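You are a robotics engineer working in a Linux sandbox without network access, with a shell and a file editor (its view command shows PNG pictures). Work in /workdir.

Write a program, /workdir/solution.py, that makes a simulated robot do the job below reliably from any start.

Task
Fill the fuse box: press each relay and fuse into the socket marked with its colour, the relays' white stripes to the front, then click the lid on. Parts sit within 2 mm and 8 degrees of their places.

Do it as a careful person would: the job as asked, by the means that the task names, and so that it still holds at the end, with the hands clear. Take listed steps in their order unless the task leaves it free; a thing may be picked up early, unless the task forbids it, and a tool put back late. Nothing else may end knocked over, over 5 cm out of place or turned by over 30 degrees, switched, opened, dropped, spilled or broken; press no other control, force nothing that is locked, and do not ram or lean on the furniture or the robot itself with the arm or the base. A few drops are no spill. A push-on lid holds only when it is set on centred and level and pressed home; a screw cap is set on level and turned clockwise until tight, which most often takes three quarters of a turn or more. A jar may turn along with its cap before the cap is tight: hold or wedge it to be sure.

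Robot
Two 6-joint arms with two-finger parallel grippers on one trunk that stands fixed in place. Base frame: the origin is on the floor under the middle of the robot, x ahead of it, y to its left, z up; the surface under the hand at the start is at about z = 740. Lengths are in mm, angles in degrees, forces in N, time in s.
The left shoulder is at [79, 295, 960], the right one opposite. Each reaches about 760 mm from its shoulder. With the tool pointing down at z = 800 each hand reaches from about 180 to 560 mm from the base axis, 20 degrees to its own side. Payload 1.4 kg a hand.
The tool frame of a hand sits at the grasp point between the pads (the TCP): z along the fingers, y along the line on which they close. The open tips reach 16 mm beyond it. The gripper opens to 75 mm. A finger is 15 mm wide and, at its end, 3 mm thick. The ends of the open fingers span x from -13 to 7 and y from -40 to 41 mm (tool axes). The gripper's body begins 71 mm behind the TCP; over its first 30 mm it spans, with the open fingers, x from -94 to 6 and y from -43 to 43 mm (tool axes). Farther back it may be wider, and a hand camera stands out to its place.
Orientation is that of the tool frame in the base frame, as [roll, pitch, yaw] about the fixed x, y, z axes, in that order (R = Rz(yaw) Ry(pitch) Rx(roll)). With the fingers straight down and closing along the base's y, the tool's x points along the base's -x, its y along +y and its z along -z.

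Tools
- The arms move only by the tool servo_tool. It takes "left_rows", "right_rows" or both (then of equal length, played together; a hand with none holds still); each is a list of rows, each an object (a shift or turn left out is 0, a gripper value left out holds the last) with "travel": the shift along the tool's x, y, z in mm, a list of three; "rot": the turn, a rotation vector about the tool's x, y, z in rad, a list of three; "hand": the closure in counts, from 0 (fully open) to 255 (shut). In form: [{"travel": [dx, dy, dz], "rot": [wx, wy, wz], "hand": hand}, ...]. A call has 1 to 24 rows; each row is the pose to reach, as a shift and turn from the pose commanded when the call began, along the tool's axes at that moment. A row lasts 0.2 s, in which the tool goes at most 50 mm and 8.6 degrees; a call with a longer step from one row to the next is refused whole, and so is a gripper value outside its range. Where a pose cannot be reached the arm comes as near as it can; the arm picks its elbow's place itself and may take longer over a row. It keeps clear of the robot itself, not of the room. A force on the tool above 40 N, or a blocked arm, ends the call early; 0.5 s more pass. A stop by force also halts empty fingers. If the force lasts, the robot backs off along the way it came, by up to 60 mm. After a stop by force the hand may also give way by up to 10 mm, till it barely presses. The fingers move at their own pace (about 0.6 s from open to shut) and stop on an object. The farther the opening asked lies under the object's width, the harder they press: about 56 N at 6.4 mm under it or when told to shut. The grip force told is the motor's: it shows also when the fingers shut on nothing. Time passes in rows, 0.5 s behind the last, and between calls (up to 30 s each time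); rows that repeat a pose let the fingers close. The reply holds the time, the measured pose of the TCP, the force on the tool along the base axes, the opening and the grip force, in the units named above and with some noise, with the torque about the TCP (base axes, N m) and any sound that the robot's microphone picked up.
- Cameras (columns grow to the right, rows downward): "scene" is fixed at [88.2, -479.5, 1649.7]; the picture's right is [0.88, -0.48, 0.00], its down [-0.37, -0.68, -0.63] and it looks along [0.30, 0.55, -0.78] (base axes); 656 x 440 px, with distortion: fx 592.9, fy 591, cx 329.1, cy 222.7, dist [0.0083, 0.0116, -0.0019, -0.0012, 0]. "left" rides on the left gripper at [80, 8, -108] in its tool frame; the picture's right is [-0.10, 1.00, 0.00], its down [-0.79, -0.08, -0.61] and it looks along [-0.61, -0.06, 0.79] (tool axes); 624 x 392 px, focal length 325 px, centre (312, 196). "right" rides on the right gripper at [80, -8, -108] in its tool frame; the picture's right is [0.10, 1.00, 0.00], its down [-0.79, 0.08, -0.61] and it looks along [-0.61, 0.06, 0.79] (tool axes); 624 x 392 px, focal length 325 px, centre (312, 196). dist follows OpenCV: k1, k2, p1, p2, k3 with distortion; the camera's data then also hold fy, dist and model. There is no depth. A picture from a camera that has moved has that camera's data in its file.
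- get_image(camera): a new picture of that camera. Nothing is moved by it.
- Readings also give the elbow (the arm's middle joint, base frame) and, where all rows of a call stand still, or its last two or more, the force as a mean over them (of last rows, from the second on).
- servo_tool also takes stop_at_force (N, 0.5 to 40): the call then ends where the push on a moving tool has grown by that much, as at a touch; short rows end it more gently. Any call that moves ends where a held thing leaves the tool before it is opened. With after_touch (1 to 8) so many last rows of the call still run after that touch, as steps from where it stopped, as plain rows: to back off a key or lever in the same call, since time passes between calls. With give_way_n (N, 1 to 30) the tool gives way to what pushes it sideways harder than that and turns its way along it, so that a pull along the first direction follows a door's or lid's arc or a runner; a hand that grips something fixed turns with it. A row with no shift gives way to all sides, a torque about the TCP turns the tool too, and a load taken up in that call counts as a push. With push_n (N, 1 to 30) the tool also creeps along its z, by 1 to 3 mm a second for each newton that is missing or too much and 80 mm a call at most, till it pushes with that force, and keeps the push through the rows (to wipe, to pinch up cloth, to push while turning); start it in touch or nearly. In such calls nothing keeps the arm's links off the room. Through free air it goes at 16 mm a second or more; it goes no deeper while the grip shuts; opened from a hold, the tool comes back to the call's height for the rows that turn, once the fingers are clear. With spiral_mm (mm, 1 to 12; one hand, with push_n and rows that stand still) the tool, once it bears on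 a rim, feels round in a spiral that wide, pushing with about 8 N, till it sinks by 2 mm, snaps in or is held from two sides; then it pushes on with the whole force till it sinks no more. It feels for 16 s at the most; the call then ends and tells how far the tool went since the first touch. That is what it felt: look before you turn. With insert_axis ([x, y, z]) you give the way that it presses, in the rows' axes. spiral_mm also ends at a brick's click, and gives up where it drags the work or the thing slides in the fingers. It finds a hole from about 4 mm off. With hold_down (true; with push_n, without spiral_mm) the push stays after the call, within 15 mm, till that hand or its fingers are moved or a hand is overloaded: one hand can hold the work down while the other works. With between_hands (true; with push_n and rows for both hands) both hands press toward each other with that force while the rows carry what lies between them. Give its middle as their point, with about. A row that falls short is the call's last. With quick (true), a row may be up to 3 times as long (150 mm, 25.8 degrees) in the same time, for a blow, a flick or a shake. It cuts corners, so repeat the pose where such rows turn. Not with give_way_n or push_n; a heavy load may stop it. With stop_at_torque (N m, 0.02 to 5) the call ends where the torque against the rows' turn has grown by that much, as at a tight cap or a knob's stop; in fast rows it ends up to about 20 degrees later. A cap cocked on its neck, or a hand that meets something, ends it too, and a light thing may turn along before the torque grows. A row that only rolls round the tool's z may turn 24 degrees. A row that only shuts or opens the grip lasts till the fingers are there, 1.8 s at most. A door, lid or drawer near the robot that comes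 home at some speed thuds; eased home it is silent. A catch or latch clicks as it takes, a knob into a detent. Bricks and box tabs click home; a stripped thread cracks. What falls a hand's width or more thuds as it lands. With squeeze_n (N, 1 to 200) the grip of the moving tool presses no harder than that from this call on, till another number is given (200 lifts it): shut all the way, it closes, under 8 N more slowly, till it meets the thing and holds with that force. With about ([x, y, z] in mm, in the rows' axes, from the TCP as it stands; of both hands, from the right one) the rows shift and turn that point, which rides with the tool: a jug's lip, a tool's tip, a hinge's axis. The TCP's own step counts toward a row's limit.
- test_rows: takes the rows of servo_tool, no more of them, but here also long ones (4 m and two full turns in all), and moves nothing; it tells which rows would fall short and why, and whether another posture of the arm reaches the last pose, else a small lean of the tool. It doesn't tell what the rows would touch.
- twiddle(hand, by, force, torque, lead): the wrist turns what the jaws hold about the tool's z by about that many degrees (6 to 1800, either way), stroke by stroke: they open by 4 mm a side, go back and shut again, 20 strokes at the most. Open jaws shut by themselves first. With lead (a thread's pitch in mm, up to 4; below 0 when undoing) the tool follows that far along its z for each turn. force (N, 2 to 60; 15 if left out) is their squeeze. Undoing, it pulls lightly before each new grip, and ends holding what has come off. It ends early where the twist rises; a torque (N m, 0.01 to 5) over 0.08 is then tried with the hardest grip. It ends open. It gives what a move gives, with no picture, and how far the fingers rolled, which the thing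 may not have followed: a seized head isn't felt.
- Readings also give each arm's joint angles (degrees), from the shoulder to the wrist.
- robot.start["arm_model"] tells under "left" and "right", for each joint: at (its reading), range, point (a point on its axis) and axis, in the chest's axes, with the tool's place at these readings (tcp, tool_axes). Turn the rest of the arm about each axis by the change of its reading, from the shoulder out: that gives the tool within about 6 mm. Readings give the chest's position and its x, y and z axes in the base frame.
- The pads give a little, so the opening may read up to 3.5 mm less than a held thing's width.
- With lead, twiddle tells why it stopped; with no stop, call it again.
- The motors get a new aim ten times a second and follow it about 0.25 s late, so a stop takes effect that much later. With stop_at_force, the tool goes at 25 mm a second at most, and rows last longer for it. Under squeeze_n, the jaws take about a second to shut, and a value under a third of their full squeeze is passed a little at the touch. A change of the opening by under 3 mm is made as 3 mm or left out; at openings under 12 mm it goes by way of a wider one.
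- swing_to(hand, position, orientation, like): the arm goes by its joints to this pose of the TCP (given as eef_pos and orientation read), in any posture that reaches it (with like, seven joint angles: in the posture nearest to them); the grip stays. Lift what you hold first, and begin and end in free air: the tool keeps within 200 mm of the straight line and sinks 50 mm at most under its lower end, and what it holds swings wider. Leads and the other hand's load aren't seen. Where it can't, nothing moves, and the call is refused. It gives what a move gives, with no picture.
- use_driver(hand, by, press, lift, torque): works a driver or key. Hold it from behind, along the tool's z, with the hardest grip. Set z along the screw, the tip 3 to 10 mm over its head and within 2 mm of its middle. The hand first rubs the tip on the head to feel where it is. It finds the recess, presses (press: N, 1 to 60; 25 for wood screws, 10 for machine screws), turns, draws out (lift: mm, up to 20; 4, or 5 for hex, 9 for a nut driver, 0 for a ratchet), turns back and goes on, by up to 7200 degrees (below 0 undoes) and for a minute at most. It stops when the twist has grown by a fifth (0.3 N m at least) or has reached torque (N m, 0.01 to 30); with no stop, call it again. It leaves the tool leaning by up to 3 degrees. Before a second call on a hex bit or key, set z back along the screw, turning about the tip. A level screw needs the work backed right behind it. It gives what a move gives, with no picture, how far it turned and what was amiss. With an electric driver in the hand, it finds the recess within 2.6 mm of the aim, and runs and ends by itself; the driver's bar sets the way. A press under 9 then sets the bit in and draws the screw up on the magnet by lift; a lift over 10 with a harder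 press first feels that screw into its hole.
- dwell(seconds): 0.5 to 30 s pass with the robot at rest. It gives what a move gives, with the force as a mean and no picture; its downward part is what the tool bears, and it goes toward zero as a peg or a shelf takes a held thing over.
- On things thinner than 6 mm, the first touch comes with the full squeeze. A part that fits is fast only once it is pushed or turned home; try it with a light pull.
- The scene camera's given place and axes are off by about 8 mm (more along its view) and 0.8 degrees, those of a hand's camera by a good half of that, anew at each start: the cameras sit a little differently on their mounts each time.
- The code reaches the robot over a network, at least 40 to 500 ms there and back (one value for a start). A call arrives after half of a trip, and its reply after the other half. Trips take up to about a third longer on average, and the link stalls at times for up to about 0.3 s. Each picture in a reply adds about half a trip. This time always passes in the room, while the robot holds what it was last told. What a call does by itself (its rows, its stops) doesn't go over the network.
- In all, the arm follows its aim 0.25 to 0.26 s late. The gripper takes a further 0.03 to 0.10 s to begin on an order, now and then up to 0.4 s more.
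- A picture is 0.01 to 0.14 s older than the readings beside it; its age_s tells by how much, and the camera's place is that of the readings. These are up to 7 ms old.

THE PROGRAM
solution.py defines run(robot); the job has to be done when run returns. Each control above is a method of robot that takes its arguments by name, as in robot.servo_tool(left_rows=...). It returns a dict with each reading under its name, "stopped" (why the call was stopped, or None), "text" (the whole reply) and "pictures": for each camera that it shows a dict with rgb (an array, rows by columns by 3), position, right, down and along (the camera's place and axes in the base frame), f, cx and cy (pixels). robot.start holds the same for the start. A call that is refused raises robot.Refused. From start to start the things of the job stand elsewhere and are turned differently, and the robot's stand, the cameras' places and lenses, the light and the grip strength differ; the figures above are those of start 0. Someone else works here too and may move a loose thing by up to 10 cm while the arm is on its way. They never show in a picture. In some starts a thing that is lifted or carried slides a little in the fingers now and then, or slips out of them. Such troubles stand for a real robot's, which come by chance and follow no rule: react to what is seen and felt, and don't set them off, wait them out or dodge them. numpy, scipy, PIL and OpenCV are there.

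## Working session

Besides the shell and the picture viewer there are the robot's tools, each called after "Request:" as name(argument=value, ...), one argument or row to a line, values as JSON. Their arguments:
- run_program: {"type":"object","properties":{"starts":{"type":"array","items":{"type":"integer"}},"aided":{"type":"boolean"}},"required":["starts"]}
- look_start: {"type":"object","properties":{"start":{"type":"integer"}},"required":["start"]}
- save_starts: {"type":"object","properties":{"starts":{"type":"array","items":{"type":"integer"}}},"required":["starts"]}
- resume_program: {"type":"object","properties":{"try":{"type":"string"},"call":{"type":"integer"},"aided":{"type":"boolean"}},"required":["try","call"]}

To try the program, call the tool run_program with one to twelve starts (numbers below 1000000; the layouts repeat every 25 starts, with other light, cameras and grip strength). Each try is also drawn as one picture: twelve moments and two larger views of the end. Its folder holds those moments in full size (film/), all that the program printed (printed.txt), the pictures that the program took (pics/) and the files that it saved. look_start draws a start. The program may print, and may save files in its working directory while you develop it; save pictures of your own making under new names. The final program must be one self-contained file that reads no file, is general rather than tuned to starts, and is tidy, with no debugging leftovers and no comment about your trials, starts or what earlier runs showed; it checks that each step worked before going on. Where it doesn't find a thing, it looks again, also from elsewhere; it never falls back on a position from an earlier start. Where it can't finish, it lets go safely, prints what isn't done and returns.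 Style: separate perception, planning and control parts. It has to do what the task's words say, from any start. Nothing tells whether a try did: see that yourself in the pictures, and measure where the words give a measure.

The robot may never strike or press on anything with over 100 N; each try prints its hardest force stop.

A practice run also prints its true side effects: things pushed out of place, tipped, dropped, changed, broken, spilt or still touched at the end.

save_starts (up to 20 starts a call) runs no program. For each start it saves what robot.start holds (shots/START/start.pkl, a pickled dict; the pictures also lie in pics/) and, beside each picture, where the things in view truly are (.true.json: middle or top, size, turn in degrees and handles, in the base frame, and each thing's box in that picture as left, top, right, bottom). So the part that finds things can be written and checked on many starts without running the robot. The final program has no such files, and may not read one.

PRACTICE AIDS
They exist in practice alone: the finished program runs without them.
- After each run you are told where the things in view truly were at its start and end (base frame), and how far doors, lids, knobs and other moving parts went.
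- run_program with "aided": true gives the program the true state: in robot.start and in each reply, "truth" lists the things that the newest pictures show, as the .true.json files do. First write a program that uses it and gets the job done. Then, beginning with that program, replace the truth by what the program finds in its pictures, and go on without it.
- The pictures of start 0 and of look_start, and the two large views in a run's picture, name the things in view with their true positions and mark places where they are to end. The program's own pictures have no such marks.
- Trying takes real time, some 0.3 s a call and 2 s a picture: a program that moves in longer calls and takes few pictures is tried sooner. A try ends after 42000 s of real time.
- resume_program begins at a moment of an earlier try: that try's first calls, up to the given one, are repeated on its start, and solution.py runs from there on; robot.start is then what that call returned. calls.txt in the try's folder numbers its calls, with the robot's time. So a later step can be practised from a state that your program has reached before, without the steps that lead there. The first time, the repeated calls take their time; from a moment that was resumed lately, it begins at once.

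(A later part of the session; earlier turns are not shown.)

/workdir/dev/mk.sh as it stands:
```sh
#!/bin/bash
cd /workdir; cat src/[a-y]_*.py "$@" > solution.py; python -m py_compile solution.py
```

```bash
cd /workdir && cp -r src keep/src047 && dev/mk.sh && cp solution.py keep/solution047.py && md5sum solution.py && sed -n 1,520p solution.py
```

```text
b5fd5fc93f7c8add8e859c79aefdedc5  solution.py
"""Fill a fuse box with relays and fuses, then click its lid on."""
import copy
from collections import Counter, namedtuple
from functools import cache
from itertools import pairwise, permutations, product

import cv2
import numpy as np
from scipy.ndimage import maximum_filter
from scipy.spatial.transform import Rotation

# ======================================================================================
# Geometry. Lengths are in mm, angles in degrees; a pose is a 4x4 matrix.
# A thing's own frame has x to its rear, y to its left and z up.
# ======================================================================================

X, Y, Z = np.eye(3)
POINTING_DOWN = np.diag([-1.0, 1.0, -1.0])


def pose(place=(0, 0, 0), turn=np.eye(3)):
    matrix = np.eye(4)
    matrix[:3, :3], matrix[:3, 3] = turn, place
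    return matrix


def turn_about(vector):
    return Rotation.from_rotvec(vector, degrees=True).as_matrix()


def turn_vector(matrix):
    return Rotation.from_matrix(matrix[:3, :3]).as_rotvec(degrees=True)


def inverse(matrix):
    back = matrix[:3, :3].T
    return pose(-back @ matrix[:3, 3], back)


def apply(matrix, points):
    return np.asarray(points, float) @ matrix[:3, :3].T + matrix[:3, 3]


def shifted(matrix, shift):
    """The same pose, moved along the base axes."""
    return pose(shift) @ matrix


def raised(matrix, z):
    """The same pose, lifted to a height if it is below that."""
    return shifted(matrix, Z * max(z - matrix[2, 3], 0))


def level_pose(place, yaw):
    return pose(place, turn_about(Z * yaw))


def yaw_of(matrix):
    return np.degrees(np.arctan2(matrix[1, 0] - matrix[0, 1], matrix[0, 0] + matrix[1, 1]))


def difference(first, second):
    """Shift and turn vector, along the base axes, that lead from one pose to another."""
    return second[:3, 3] - first[:3, 3], turn_vector(second[:3, :3] @ first[:3, :3].T)


def unit(vectors):
    return vectors / (np.linalg.norm(vectors, axis=-1, keepdims=True) + 1e-9)


def hand_pose(place, yaw, lean):
    """The tool with its fingers down, leaning forward by lean, and its camera toward the front."""
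    return pose(place, turn_about(Z * yaw) @ turn_about(-Y * lean) @ POINTING_DOWN)


def steps_between(first, second, pace, turn_pace):
    """How many steps of at most this shift and this turn lie between two poses."""
    shift, turn = difference(first, second)
    return max(np.linalg.norm(shift) / pace, np.linalg.norm(turn) / turn_pace, 1e-6)


def between(first, second, share):
    shift, turn = difference(first, second)
    return pose(first[:3, 3] + share * shift, turn_about(share * turn) @ first[:3, :3])


# ======================================================================================
# Perception: what the things look like
# ======================================================================================

BENCH_Z = 740.0
PAINT = {
    "orange": (240, 115, 35), "yellow": (235, 200, 30), "green": (35, 175, 75),
    "red": (215, 30, 35), "blue": (35, 105, 220), "purple": (115, 55, 175),
    "grey": (150, 150, 150), "black": (45, 45, 45), "white": (230, 230, 230),
    "wood": (160, 134, 96), "holder": (108, 108, 108), "box": (58, 58, 58),
    "socket": (112, 112, 116), "handle": (60, 60, 64), "print": (170, 170, 170),
    "some fuse": (220, 110, 35), "some relay": (110, 105, 115), "clear": (146, 128, 104), "pin": (160, 160, 160),
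}
BRIGHTER = np.ones(3) / np.sqrt(3)
ANY_CONTRAST = np.zeros(3)
CORNER_SIGNS = np.array([(a, b, c) for a in (-1, 1) for b in (-1, 1) for c in (-1, 1)])


def contrast_of(colour):
    """The direction in colour space in which a paint stands out from dull surroundings."""
    chroma = np.array(PAINT[colour], float) - np.mean(PAINT[colour])
    if colour == "clear":
        return unit(np.array([-1.0, 0.0, 1.0]))
    if colour.startswith("some") or np.linalg.norm(chroma) < 50:
        return ANY_CONTRAST
    return unit(chroma)


class Block:
    """A box with rounded edges, set in its shape's frame by a pose.

    creases: edges between two seen faces show too. joined: the top (1) or bottom (-1) edges don't show.
    """

    def __init__(self, place, size, colour, radius=0.0, creases=False, joined=0, weight=1.0):
        self.pose = pose(place)
        self.half = np.array(size, float) / 2
        self.colour, self.radius, self.creases, self.joined, self.weight = colour, radius, creases, joined, weight

    def corners(self, margin=0.0):
        return apply(self.pose, CORNER_SIGNS * (self.half + margin))

    def faces(self, eye):
        """Outline and paint of each face that is turned to the eye."""
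        local = apply(inverse(self.pose), eye)
        for axis in range(3):
            if abs(local[axis]) > self.half[axis]:
                side = CORNER_SIGNS[:, axis] == np.sign(local[axis])
                shade = 0.65 + 0.35 * abs(self.pose[2, axis])
                yield self.corners()[side][[0, 1, 3, 2]], np.array(PAINT[self.colour]) * shade

    def lines(self, eye):
        """The edges seen from the eye: ends, outward direction, radius, contrast, weight."""
        local, core = apply(inverse(self.pose), eye), self.half - self.radius
        for along in range(3):
            a, b = (along + 1) % 3, (along + 2) % 3
            for signs in ((-1, -1), (-1, 1), (1, -1), (1, 1)):
                seen = [s * local[k] > self.half[k] for s, k in zip(signs, (a, b))]
                out = np.zeros(3)
                out[[a, b]] = signs
                if not any(seen) or (all(seen) and not self.creases) or out[2] * self.joined > 0:
                    continue
                reach = np.eye(3)[along] * core[along]
                ends = apply(self.pose, [out * core - reach, out * core + reach])
                contrast = ANY_CONTRAST if all(seen) else contrast_of(self.colour)
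                yield ends, self.pose[:3, :3] @ out, self.radius, contrast, self.weight

    def hides(self, eye, points, margin):
        """Which points lie behind this block, grown by the margin."""
        back = inverse(self.pose)
        start = apply(back, eye)
        ray = apply(back, points) - start + 1e-9
        low, high = (-self.half - margin - start) / ray, (self.half + margin - start) / ray
        enter, leave = np.minimum(low, high).max(1), np.maximum(low, high).min(1)
        return (enter < leave) & (leave > 0) & (enter < 1 - (2 * margin + 2) / np.linalg.norm(ray, axis=1))


class Mark:
    """A printed rectangle on a face; sides names its clean edges: front, rear, left, right."""

    def __init__(self, place, size, colour, sides="frlr", weight=1.0):
        self.pose = pose(place)
        self.half = np.array([size[0], size[1], 0.0]) / 2
        self.colour, self.sides, self.weight = colour, sides, weight

    def faces(self, eye):
        if apply(inverse(self.pose), eye)[2] > 0:
            yield apply(self.pose, CORNER_SIGNS[[0, 2, 6, 4]] * self.half), np.array(PAINT[self.colour])

    def lines(self, eye):
        if unit(apply(inverse(self.pose), eye))[2] < 0.1:
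            return
        for flag, out, along in zip(self.sides, (-X, X, Y, -Y), (Y, Y, X, X)):
            if flag != "-":
                ends = apply(self.pose, [(out - along) * self.half, (out + along) * self.half])
                yield ends, self.pose[:3, :3] @ out, 0.0, BRIGHTER, self.weight


def placed(pieces, where):
    """Fresh pieces of a part, moved to their place in a larger shape."""
    for piece in pieces:
        piece.pose = where @ piece.pose
    return pieces


class Relay:
    """A kind of part. Its origin is the middle of its body's underside; its pins reach below that.

    pieces gives its shape, as it shows from close by or from afar.
    """
    name, colours = "relay", ("black", "grey", "purple")
    length, width, height, pins = 28.0, 28.0, 26.0, 12.0
    blades = [(-8, 0, 6.3, 0.8), (0, 8.4, 6.3, 0.8), (0, -8.4, 6.3, 0.8), (8.5, 0, 0.8, 6.3)]

    @staticmethod
    def pieces(colour, close=False):
        return [Block((0, 0, 13), (27.8, 27.8, 26), colour, radius=1.5),
                Mark((-9.7, 0, 26), (5.35, 22.4), "white"),
                Mark((5, 0, 26), (12, 17), "print" if colour == "grey" else "socket", sides="----")]


class Fuse:
    """The other kind of part."""
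    name, colours = "fuse", ("yellow", "green", "orange", "red", "blue")
    length, width, height, pins = 30.0, 9.0, 22.0, 12.0
    blades = [(-8, 0, 8, 0.8), (8, 0, 8, 0.8)]

    @staticmethod
    def pieces(colour, close=False):
        return [Block((0, 0, 9.25), (28.4, 8.1, 18.5), colour, radius=0.5, joined=1),
                Block((0, 0, 20.1), (29.9, 9.2, 3.2), "some fuse", 0.5, creases=close, joined=0 if close else -1)]


def whole_part(kind, colour):
    """A part with its pins, which show only while it is in no seat."""
    pieces = kind.pieces(colour)
    if kind is Fuse:
        pieces[1].colour = colour
    return pieces + [Block((x, y, -kind.pins / 2), (*size, kind.pins), "pin", joined=1, weight=0.5)
                     for x, y, *size in kind.blades]


HOLDER_HEIGHT = 20.0
HOLDER_SIZE = {Relay: (104, 160), Fuse: (106, 170)}
HOLDER_SLOTS = {Relay: [(-29, 58), (-29, 0), (-29, -58), (29, 29), (29, -29)],
                Fuse: [(x, y) for x in (-29, 29) for y in (69, 23, -23, -69)]}
BOX_HEIGHT = 36.0
SOCKETS = {Relay: [(31.5, 100.0 - 50 * i) for i in range(5)],
           Fuse: [(-22.55, 30.48 * (3.5 - i)) for i in range(8)]}
LABEL_X = {Relay: 4.4, Fuse: -44.7}


def holder_pieces(kind):
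    """A holder's origin is the middle of its top."""
    return [Block((0, 0, -HOLDER_HEIGHT / 2), (*HOLDER_SIZE[kind], HOLDER_HEIGHT), "holder", creases=True)]


def label_mark(kind, y):
    if kind is Relay:
        return Mark((LABEL_X[Relay], y, 0), (10.9, 40.6), "print", sides="f-lr", weight=0.5)
    return Mark((LABEL_X[Fuse], y, 0), (10.4, 24.5), "some fuse")


def box_pieces():
    """The box's origin is the middle of its printed top."""
    pieces = [Block((-1, 0, -BOX_HEIGHT / 2), (116, 254, BOX_HEIGHT), "box", weight=0),
              Block((-1, 0, 2 - BOX_HEIGHT), (30, 306, 4), "box", weight=0)]
    for x, y in SOCKETS[Fuse]:
        pieces += [Mark((x, y, 0), (31.3, 11.5), "socket", sides="-rlr"), label_mark(Fuse, y)]
    for x, y in SOCKETS[Relay]:
        pieces += [Mark((x, y, 0), (30.6, 30.6), "socket", sides="-rlr"),
                   Mark((14.1, y, 0), (4.2, 22.5), "white"), label_mark(Relay, y)]
    return pieces


LID_HEIGHT = 45.0
LID_HOME = pose((-1, 0, 35.8))
HANDLE = np.array([15.5, 66.0, 21.7])


def lid_pieces():
    """The lid's origin is the middle of its clear top, under the handle."""
    return [Block((0, 0, -LID_HEIGHT / 2), (125.3, 266, LID_HEIGHT), "clear", radius=2.0, weight=0.5),
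            Block((0, 0, HANDLE[2] / 2), HANDLE, "handle", radius=2.0)]


# ======================================================================================
# Perception: finding a shape in a picture and fitting its pose
# ======================================================================================

def colour_balance(picture):
    """Gains for red, green and blue that give the bench its usual colour."""
    rgb, gains = picture["rgb"][::2, ::2].reshape(-1, 3).astype(float), np.ones(3)
    for _ in range(3):
        red, green, blue = (rgb * gains).T
        wood = (red > 1.07 * green) & (green > 1.12 * blue) & (red < 2.3 * blue) & (red > 60)
        if wood.mean() > 0.02:
            gains = np.array(PAINT["wood"]) / np.median(rgb[wood], axis=0)
    return gains


class View:
    """One picture. told is the camera's pose by the readings; covered marks useless pixels."""

    def __init__(self, picture, balance):
        self.rgb = np.minimum(picture["rgb"] * balance, 255 * balance.min()).astype(np.float32)
        self.focal = np.array([picture["f"], picture.get("fy", picture["f"])])
        self.centre = np.array([picture["cx"], picture["cy"]]) - 0.5
        self.distortion = np.array(picture.get("dist", np.zeros(5)), float)
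        axes = np.array([picture["right"], picture["down"], picture["along"]]).T
        self.told = pose(picture["position"], Rotation.from_matrix(axes).as_matrix())
        self.covered = np.zeros(self.rgb.shape[:2], np.uint8)

    def pixels(self, points):
        """Where points given in the camera's frame show."""
        flat = points[..., :2] / np.maximum(points[..., 2:], 1e-3)
        if self.distortion.any():
            k1, k2, p1, p2, k3 = self.distortion
            x, y = np.clip(flat[..., 0], -2, 2), np.clip(flat[..., 1], -2, 2)
            r2 = x * x + y * y
            gain = 1 + r2 * (k1 + r2 * (k2 + r2 * k3))
            flat = np.stack([x * gain + 2 * p1 * x * y + p2 * (r2 + 2 * x * x),
                             y * gain + 2 * p2 * x * y + p1 * (r2 + 2 * y * y)], -1)
        return np.clip(flat * self.focal + self.centre, -5000, 5000)

    def colours(self, pixels, image=None):
        """The picture's values at a two-dimensional array of pixels."""
        image = self.rgb if image is None else image
        return cv2.remap(image, pixels.astype(np.float32), None, cv2.INTER_CUBIC, borderMode=cv2.BORDER_REPLICATE)

    def usable(self, pixels):
        rows, columns = self.covered.shape
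        u, v = np.round(pixels[..., 0]).astype(int), np.round(pixels[..., 1]).astype(int)
        inside = (u >= 3) & (u < columns - 3) & (v >= 3) & (v < rows - 3)
        return inside & (self.covered[np.clip(v, 0, rows - 1), np.clip(u, 0, columns - 1)] == 0)

    def cover(self, points, margin=3):
        """Mark the hull of points in the camera's frame as useless."""
        hull = cv2.convexHull(np.round(self.pixels(points)).astype(np.int32))
        cv2.fillConvexPoly(self.covered, hull, 1)
        cv2.polylines(self.covered, [hull], True, 1, 2 * margin + 1)


class EdgePoints:
    """Points along the edges of a shape that show in a view."""
    SPACING = 3.0

    def __init__(self, view, pieces, seen):
        eye = inverse(seen)[:3, 3]
        rows = []
        for owner, piece in enumerate(pieces):
            for ends, out, radius, contrast, weight in piece.lines(eye) if piece.weight else ():
                length = np.linalg.norm(np.diff(view.pixels(apply(seen, ends)), axis=0))
                if length < 4:
                    continue
                count = int(min((length - 4) / self.SPACING + 1, 60))
                share = (2 + (length - 4) * (np.arange(count) + 0.5) / count) / length
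                points = ends[0] + share[:, None] * (ends[1] - ends[0])
                along = unit(ends[1] - ends[0])
                across = unit(np.cross(along, ends[0] - eye))
                across *= np.sign(across @ out)
                rest = np.r_[across, along, contrast, weight, owner]
                rows.append(np.c_[points + radius * across, np.tile(rest, (count, 1))])
        table = np.vstack(rows) if rows else np.zeros((0, 14))
        in_camera = apply(seen, table[:, :3])
        keep = view.usable(view.pixels(in_camera)) & (in_camera[:, 2] > 20)
        for owner, piece in enumerate(pieces):
            if isinstance(piece, Block):
                keep &= ~piece.hides(eye, table[:, :3], 1.0) | (table[:, 13] == owner) | self.rests_on(piece, table)
        table = table[keep]
        self.points, self.across, self.along = table[:, :3], table[:, 3:6], table[:, 6:9]
        self.contrast, self.weight, self.owner = table[:, 9:12], table[:, 12], table[:, 13].astype(int)

    @staticmethod
    def rests_on(block, table):
        return apply(inverse(block.pose), table[:, :3])[:, 2] > block.half[2] - 0.7

    def normals(self, view, seen):
        """Each point's pixel and the outward direction there."""
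        at = view.pixels(apply(seen, self.points))
        normal = unit(view.pixels(apply(seen, self.points + 0.1 * self.along)) - at)[:, ::-1] * (1, -1)
        outward = view.pixels(apply(seen, self.points + 0.1 * self.across)) - at
        return at, normal * np.sign((outward * normal).sum(1))[:, None]

    def search(self, view, seen, reach):
        """For each point: the nearby edge in the picture, its normal, and how clear it is."""
        at, normal = self.normals(view, seen)
        tangent = normal[:, ::-1] * (1, -1)
        steps = np.arange(-2 * reach - 4, 2 * reach + 5) / 2
        line = at[:, None] + steps[None, :, None] * normal[:, None]
        profile = sum(view.colours(line + side * tangent[:, None]) for side in (-1.5, -0.5, 0.5, 1.5)) / 4
        slope = (profile[:, :-4] + profile[:, 1:-3] - profile[:, 3:-1] - profile[:, 4:]) / 3
        steps = steps[2:-2]
        directed = self.contrast.any(1)[:, None]
        response = np.where(directed, np.einsum("nsc,nc->ns", slope, self.contrast), np.linalg.norm(slope, axis=2))
        middle = response[:, 1:-1]
        peak = (middle >= response[:, :-2]) & (middle > response[:, 2:]) & (middle > 0)
        merit = peak * np.sqrt(np.maximum(middle, 0)) * np.exp(-0.5 * (steps[1:-1] / (0.8 * reach)) ** 2)
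        best, each = merit.argmax(1) + 1, np.arange(len(at))
        before, top, after = (response[each, best + k] for k in (-1, 0, 1))
        offset = steps[best] + 0.25 * (before - after) / np.minimum(before - 2 * top + after, -1e-6)
        clear = np.clip((top - 2.5) / 8, 0, 1) * (merit.max(1) > 0)
        return at + np.clip(offset, -reach - 1, reach + 1)[:, None] * normal, normal, clear


class Fit:
    """A shape's pose in the camera's frame, fitted to the edges in a view.

    freedom is how far the pose may be off the guess along and about the shape's x, y and z.
    support is the share of edge points that were found, count how many that is; strain is the squared
    distance from the guess in units of freedom.
    """

    def __init__(self, view, pieces, guess, freedom, reaches=(7, 5, 3, 2, 2), start=np.eye(4)):
        self.seen, self.support, self.count, self.strain = guess @ start, 0.0, 0, 0.0
        stiffness = np.diag(1 / np.array(freedom, float) ** 2)
        for reach in reaches:
            self.edges = EdgePoints(view, pieces, self.seen)
            if len(self.edges.points) < 6:
                self.support, self.count = 0.0, 0
                return
            targets, normals, clear = self.edges.search(view, self.seen, reach)
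            for tolerance in (reach, reach / 2, reach / 3.5):
                errors = self.step(view, targets, normals, clear, tolerance, guess, stiffness)
            self.found = (np.abs(errors) < 0.9) & (clear > 0.15)
            self.support, self.count = self.found.mean(), int(self.found.sum())
        off = inverse(guess) @ self.seen
        self.strain = np.sum((np.r_[off[:3, 3], turn_vector(off)] / freedom) ** 2)

    def step(self, view, targets, normals, clear, tolerance, guess, stiffness):
        """One step of robust least squares; gives the errors that are left, in pixels."""
        points = self.edges.points
        in_camera = apply(self.seen, points)
        errors = ((targets - view.pixels(in_camera)) * normals).sum(1)
        scaled = normals * view.focal / in_camera[:, 2:]
        push = np.c_[scaled, -(scaled * in_camera[:, :2]).sum(1) / in_camera[:, 2]] @ self.seen[:3, :3]
        jacobian = np.c_[push, np.cross(points, push) * np.pi / 180]
        weights = self.edges.weight * clear / (1 + (errors / tolerance) ** 2) ** 2
        off = inverse(guess) @ self.seen
        information = jacobian.T @ (jacobian * weights[:, None]) + stiffness
        pull = jacobian.T @ (errors * weights) - stiffness @ np.r_[off[:3, 3], turn_vector(off)]
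        change = np.linalg.solve(information, pull)
        self.seen = self.seen @ pose(change[:3], turn_about(change[3:]))
        return errors - jacobian @ change


def likely_poses(view, pieces, guess, span, turns=((0, 0, 0),), count=4):
    """The poses, shifted by up to span along the shape's axes, at which most of its edges meet contrast."""
    smooth = cv2.GaussianBlur(view.rgb, (0, 0), 1.5)
    slopes = [cv2.Sobel(smooth, cv2.CV_32F, 1 - k, k, scale=1 / 8) for k in (0, 1)]
    peaks = []
    for turn in turns:
        seen = guess @ pose(turn=turn_about(turn))
        edges = EdgePoints(view, pieces, seen)
        if len(edges.points) < 6:
            continue
        some = slice(None, None, len(edges.points) // 150 + 1)
        step = max(3.5 * np.median(apply(seen, edges.points)[:, 2]) / view.focal[0], max(span) / 12)
        grid = np.stack(np.meshgrid(*(np.arange(-(s // step), s // step + 1) * step for s in span), indexing="ij"), -1)
        pixels = view.pixels(apply(seen, edges.points[some]) + (grid.reshape(-1, 1, 3) @ guess[:3, :3].T))
        normal, contrast = edges.normals(view, seen)[1][some], edges.contrast[some]
        slope = -sum(view.colours(pixels, slopes[k]) * normal[:, k:k + 1] for k in (0, 1))
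        response = np.where(contrast.any(1), (slope * contrast).sum(2), np.linalg.norm(slope, axis=2))
        scores = np.sqrt(np.clip(response, 0, 16)).mean(1).reshape(grid.shape[:3])
        for at in map(tuple, np.argwhere(scores == maximum_filter(scores, 3))):
            peaks.append((scores[at], guess @ pose(grid[at], turn_about(turn))))
    return [place for _, place in sorted(peaks, key=lambda peak: -peak[0])[:count]]


def best_of(fits):
    return max(fits, key=lambda fit: fit.count * fit.support ** 2, default=None)


def align(view, pieces, guess, span, freedom, enough=0.88):
    """Fit a shape at a guess; where that fails, at the likeliest poses around it."""
    fit = Fit(view, pieces, guess, freedom)
    if fit.support >= enough:
        return fit
    starts = likely_poses(view, pieces, guess, span)
    return best_of([fit] + [Fit(view, pieces, start, freedom) for start in starts])


def tint(rgb):
    """A colour without its brightness."""
    rgb = np.asarray(rgb, np.float32) + 4
    return rgb / rgb.sum(-1, keepdims=True)


def shades(image):
    """How much like wood, how grey and how bright each pixel is; shadows change only the last."""
    near = [np.exp(-((tint(image) - tint(PAINT[name])) ** 2).sum(-1) / 0.065 ** 2) for name in ("wood", "white")]
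    return 100 * np.dstack([*near, 0.6 * np.log(image.max(2) + 20.0)]).astype(np.float32)


def draw_flat(pieces, eye, half, cell):
    """A shape on the bench as it shows from the eye on the level plane through its origin."""
    fine = 3
    size = (2 * np.array(half) + 1) * fine
    canvas = np.full((*size, 3), PAINT["wood"], np.uint8)
    order = sorted(pieces, key=lambda piece: (piece.pose[2, 3] + piece.half[2] > 1,
                                              isinstance(piece, Mark), -np.linalg.norm(piece.pose[:3, 3] - eye)))
    for piece in order:
        for outline, paint in piece.faces(eye):
            flat = eye[:2] + (outline[:, :2] - eye[:2]) * (eye[2] / (eye[2] - outline[:, 2:]))
            corners = (flat / cell * fine + (size - 1) / 2)[:, ::-1]
            cv2.fillConvexPoly(canvas, np.round(corners * 16).astype(np.int32), paint.tolist(), shift=4)
    return cv2.resize(shades(canvas), None, fx=1 / fine, fy=1 / fine, interpolation=cv2.INTER_AREA)


def likeness(image, valid, template):
    """Correlation of a template with the valid part of an image, lowered where little is valid."""
    def slide(picture, kernel):
        return cv2.matchTemplate(np.ascontiguousarray(picture), np.ascontiguousarray(kernel), cv2.TM_CCORR)

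    ones = np.ones(template.shape[:2], np.float32)
    template = template - template.mean((0, 1))
    image = (image - image[valid > 0].mean(0)) * valid[..., None]
    count = slide(valid, ones) + 1e-3
    cross, image_spread = slide(image, template), slide((image ** 2).sum(2), ones)
    template_spread = slide(valid, (template ** 2).sum(2))
    for channel in range(image.shape[2]):
        image_sum, template_sum = slide(image[..., channel], ones), slide(valid, template[..., channel])
        cross -= image_sum * template_sum / count
        image_spread -= image_sum ** 2 / count
        template_spread -= template_sum ** 2 / count
    score = cross / np.sqrt(np.maximum(image_spread, 30 * count) * np.maximum(template_spread, 30 * count))
    return score * np.sqrt(np.minimum(count / (0.6 * ones.size), 1))


def search_bench(view, camera, pieces, guess, span, turns, cell):
    """The likeliest level poses of a shape within span of a guess, tried at some turns; best first."""
    corners = np.vstack([piece.corners() for piece in pieces if isinstance(piece, Block)])
    half = np.ceil((np.abs(corners[:, :2]).max(0) + 14) / cell).astype(int)
    wide = half + int(np.ceil(span / cell))
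```

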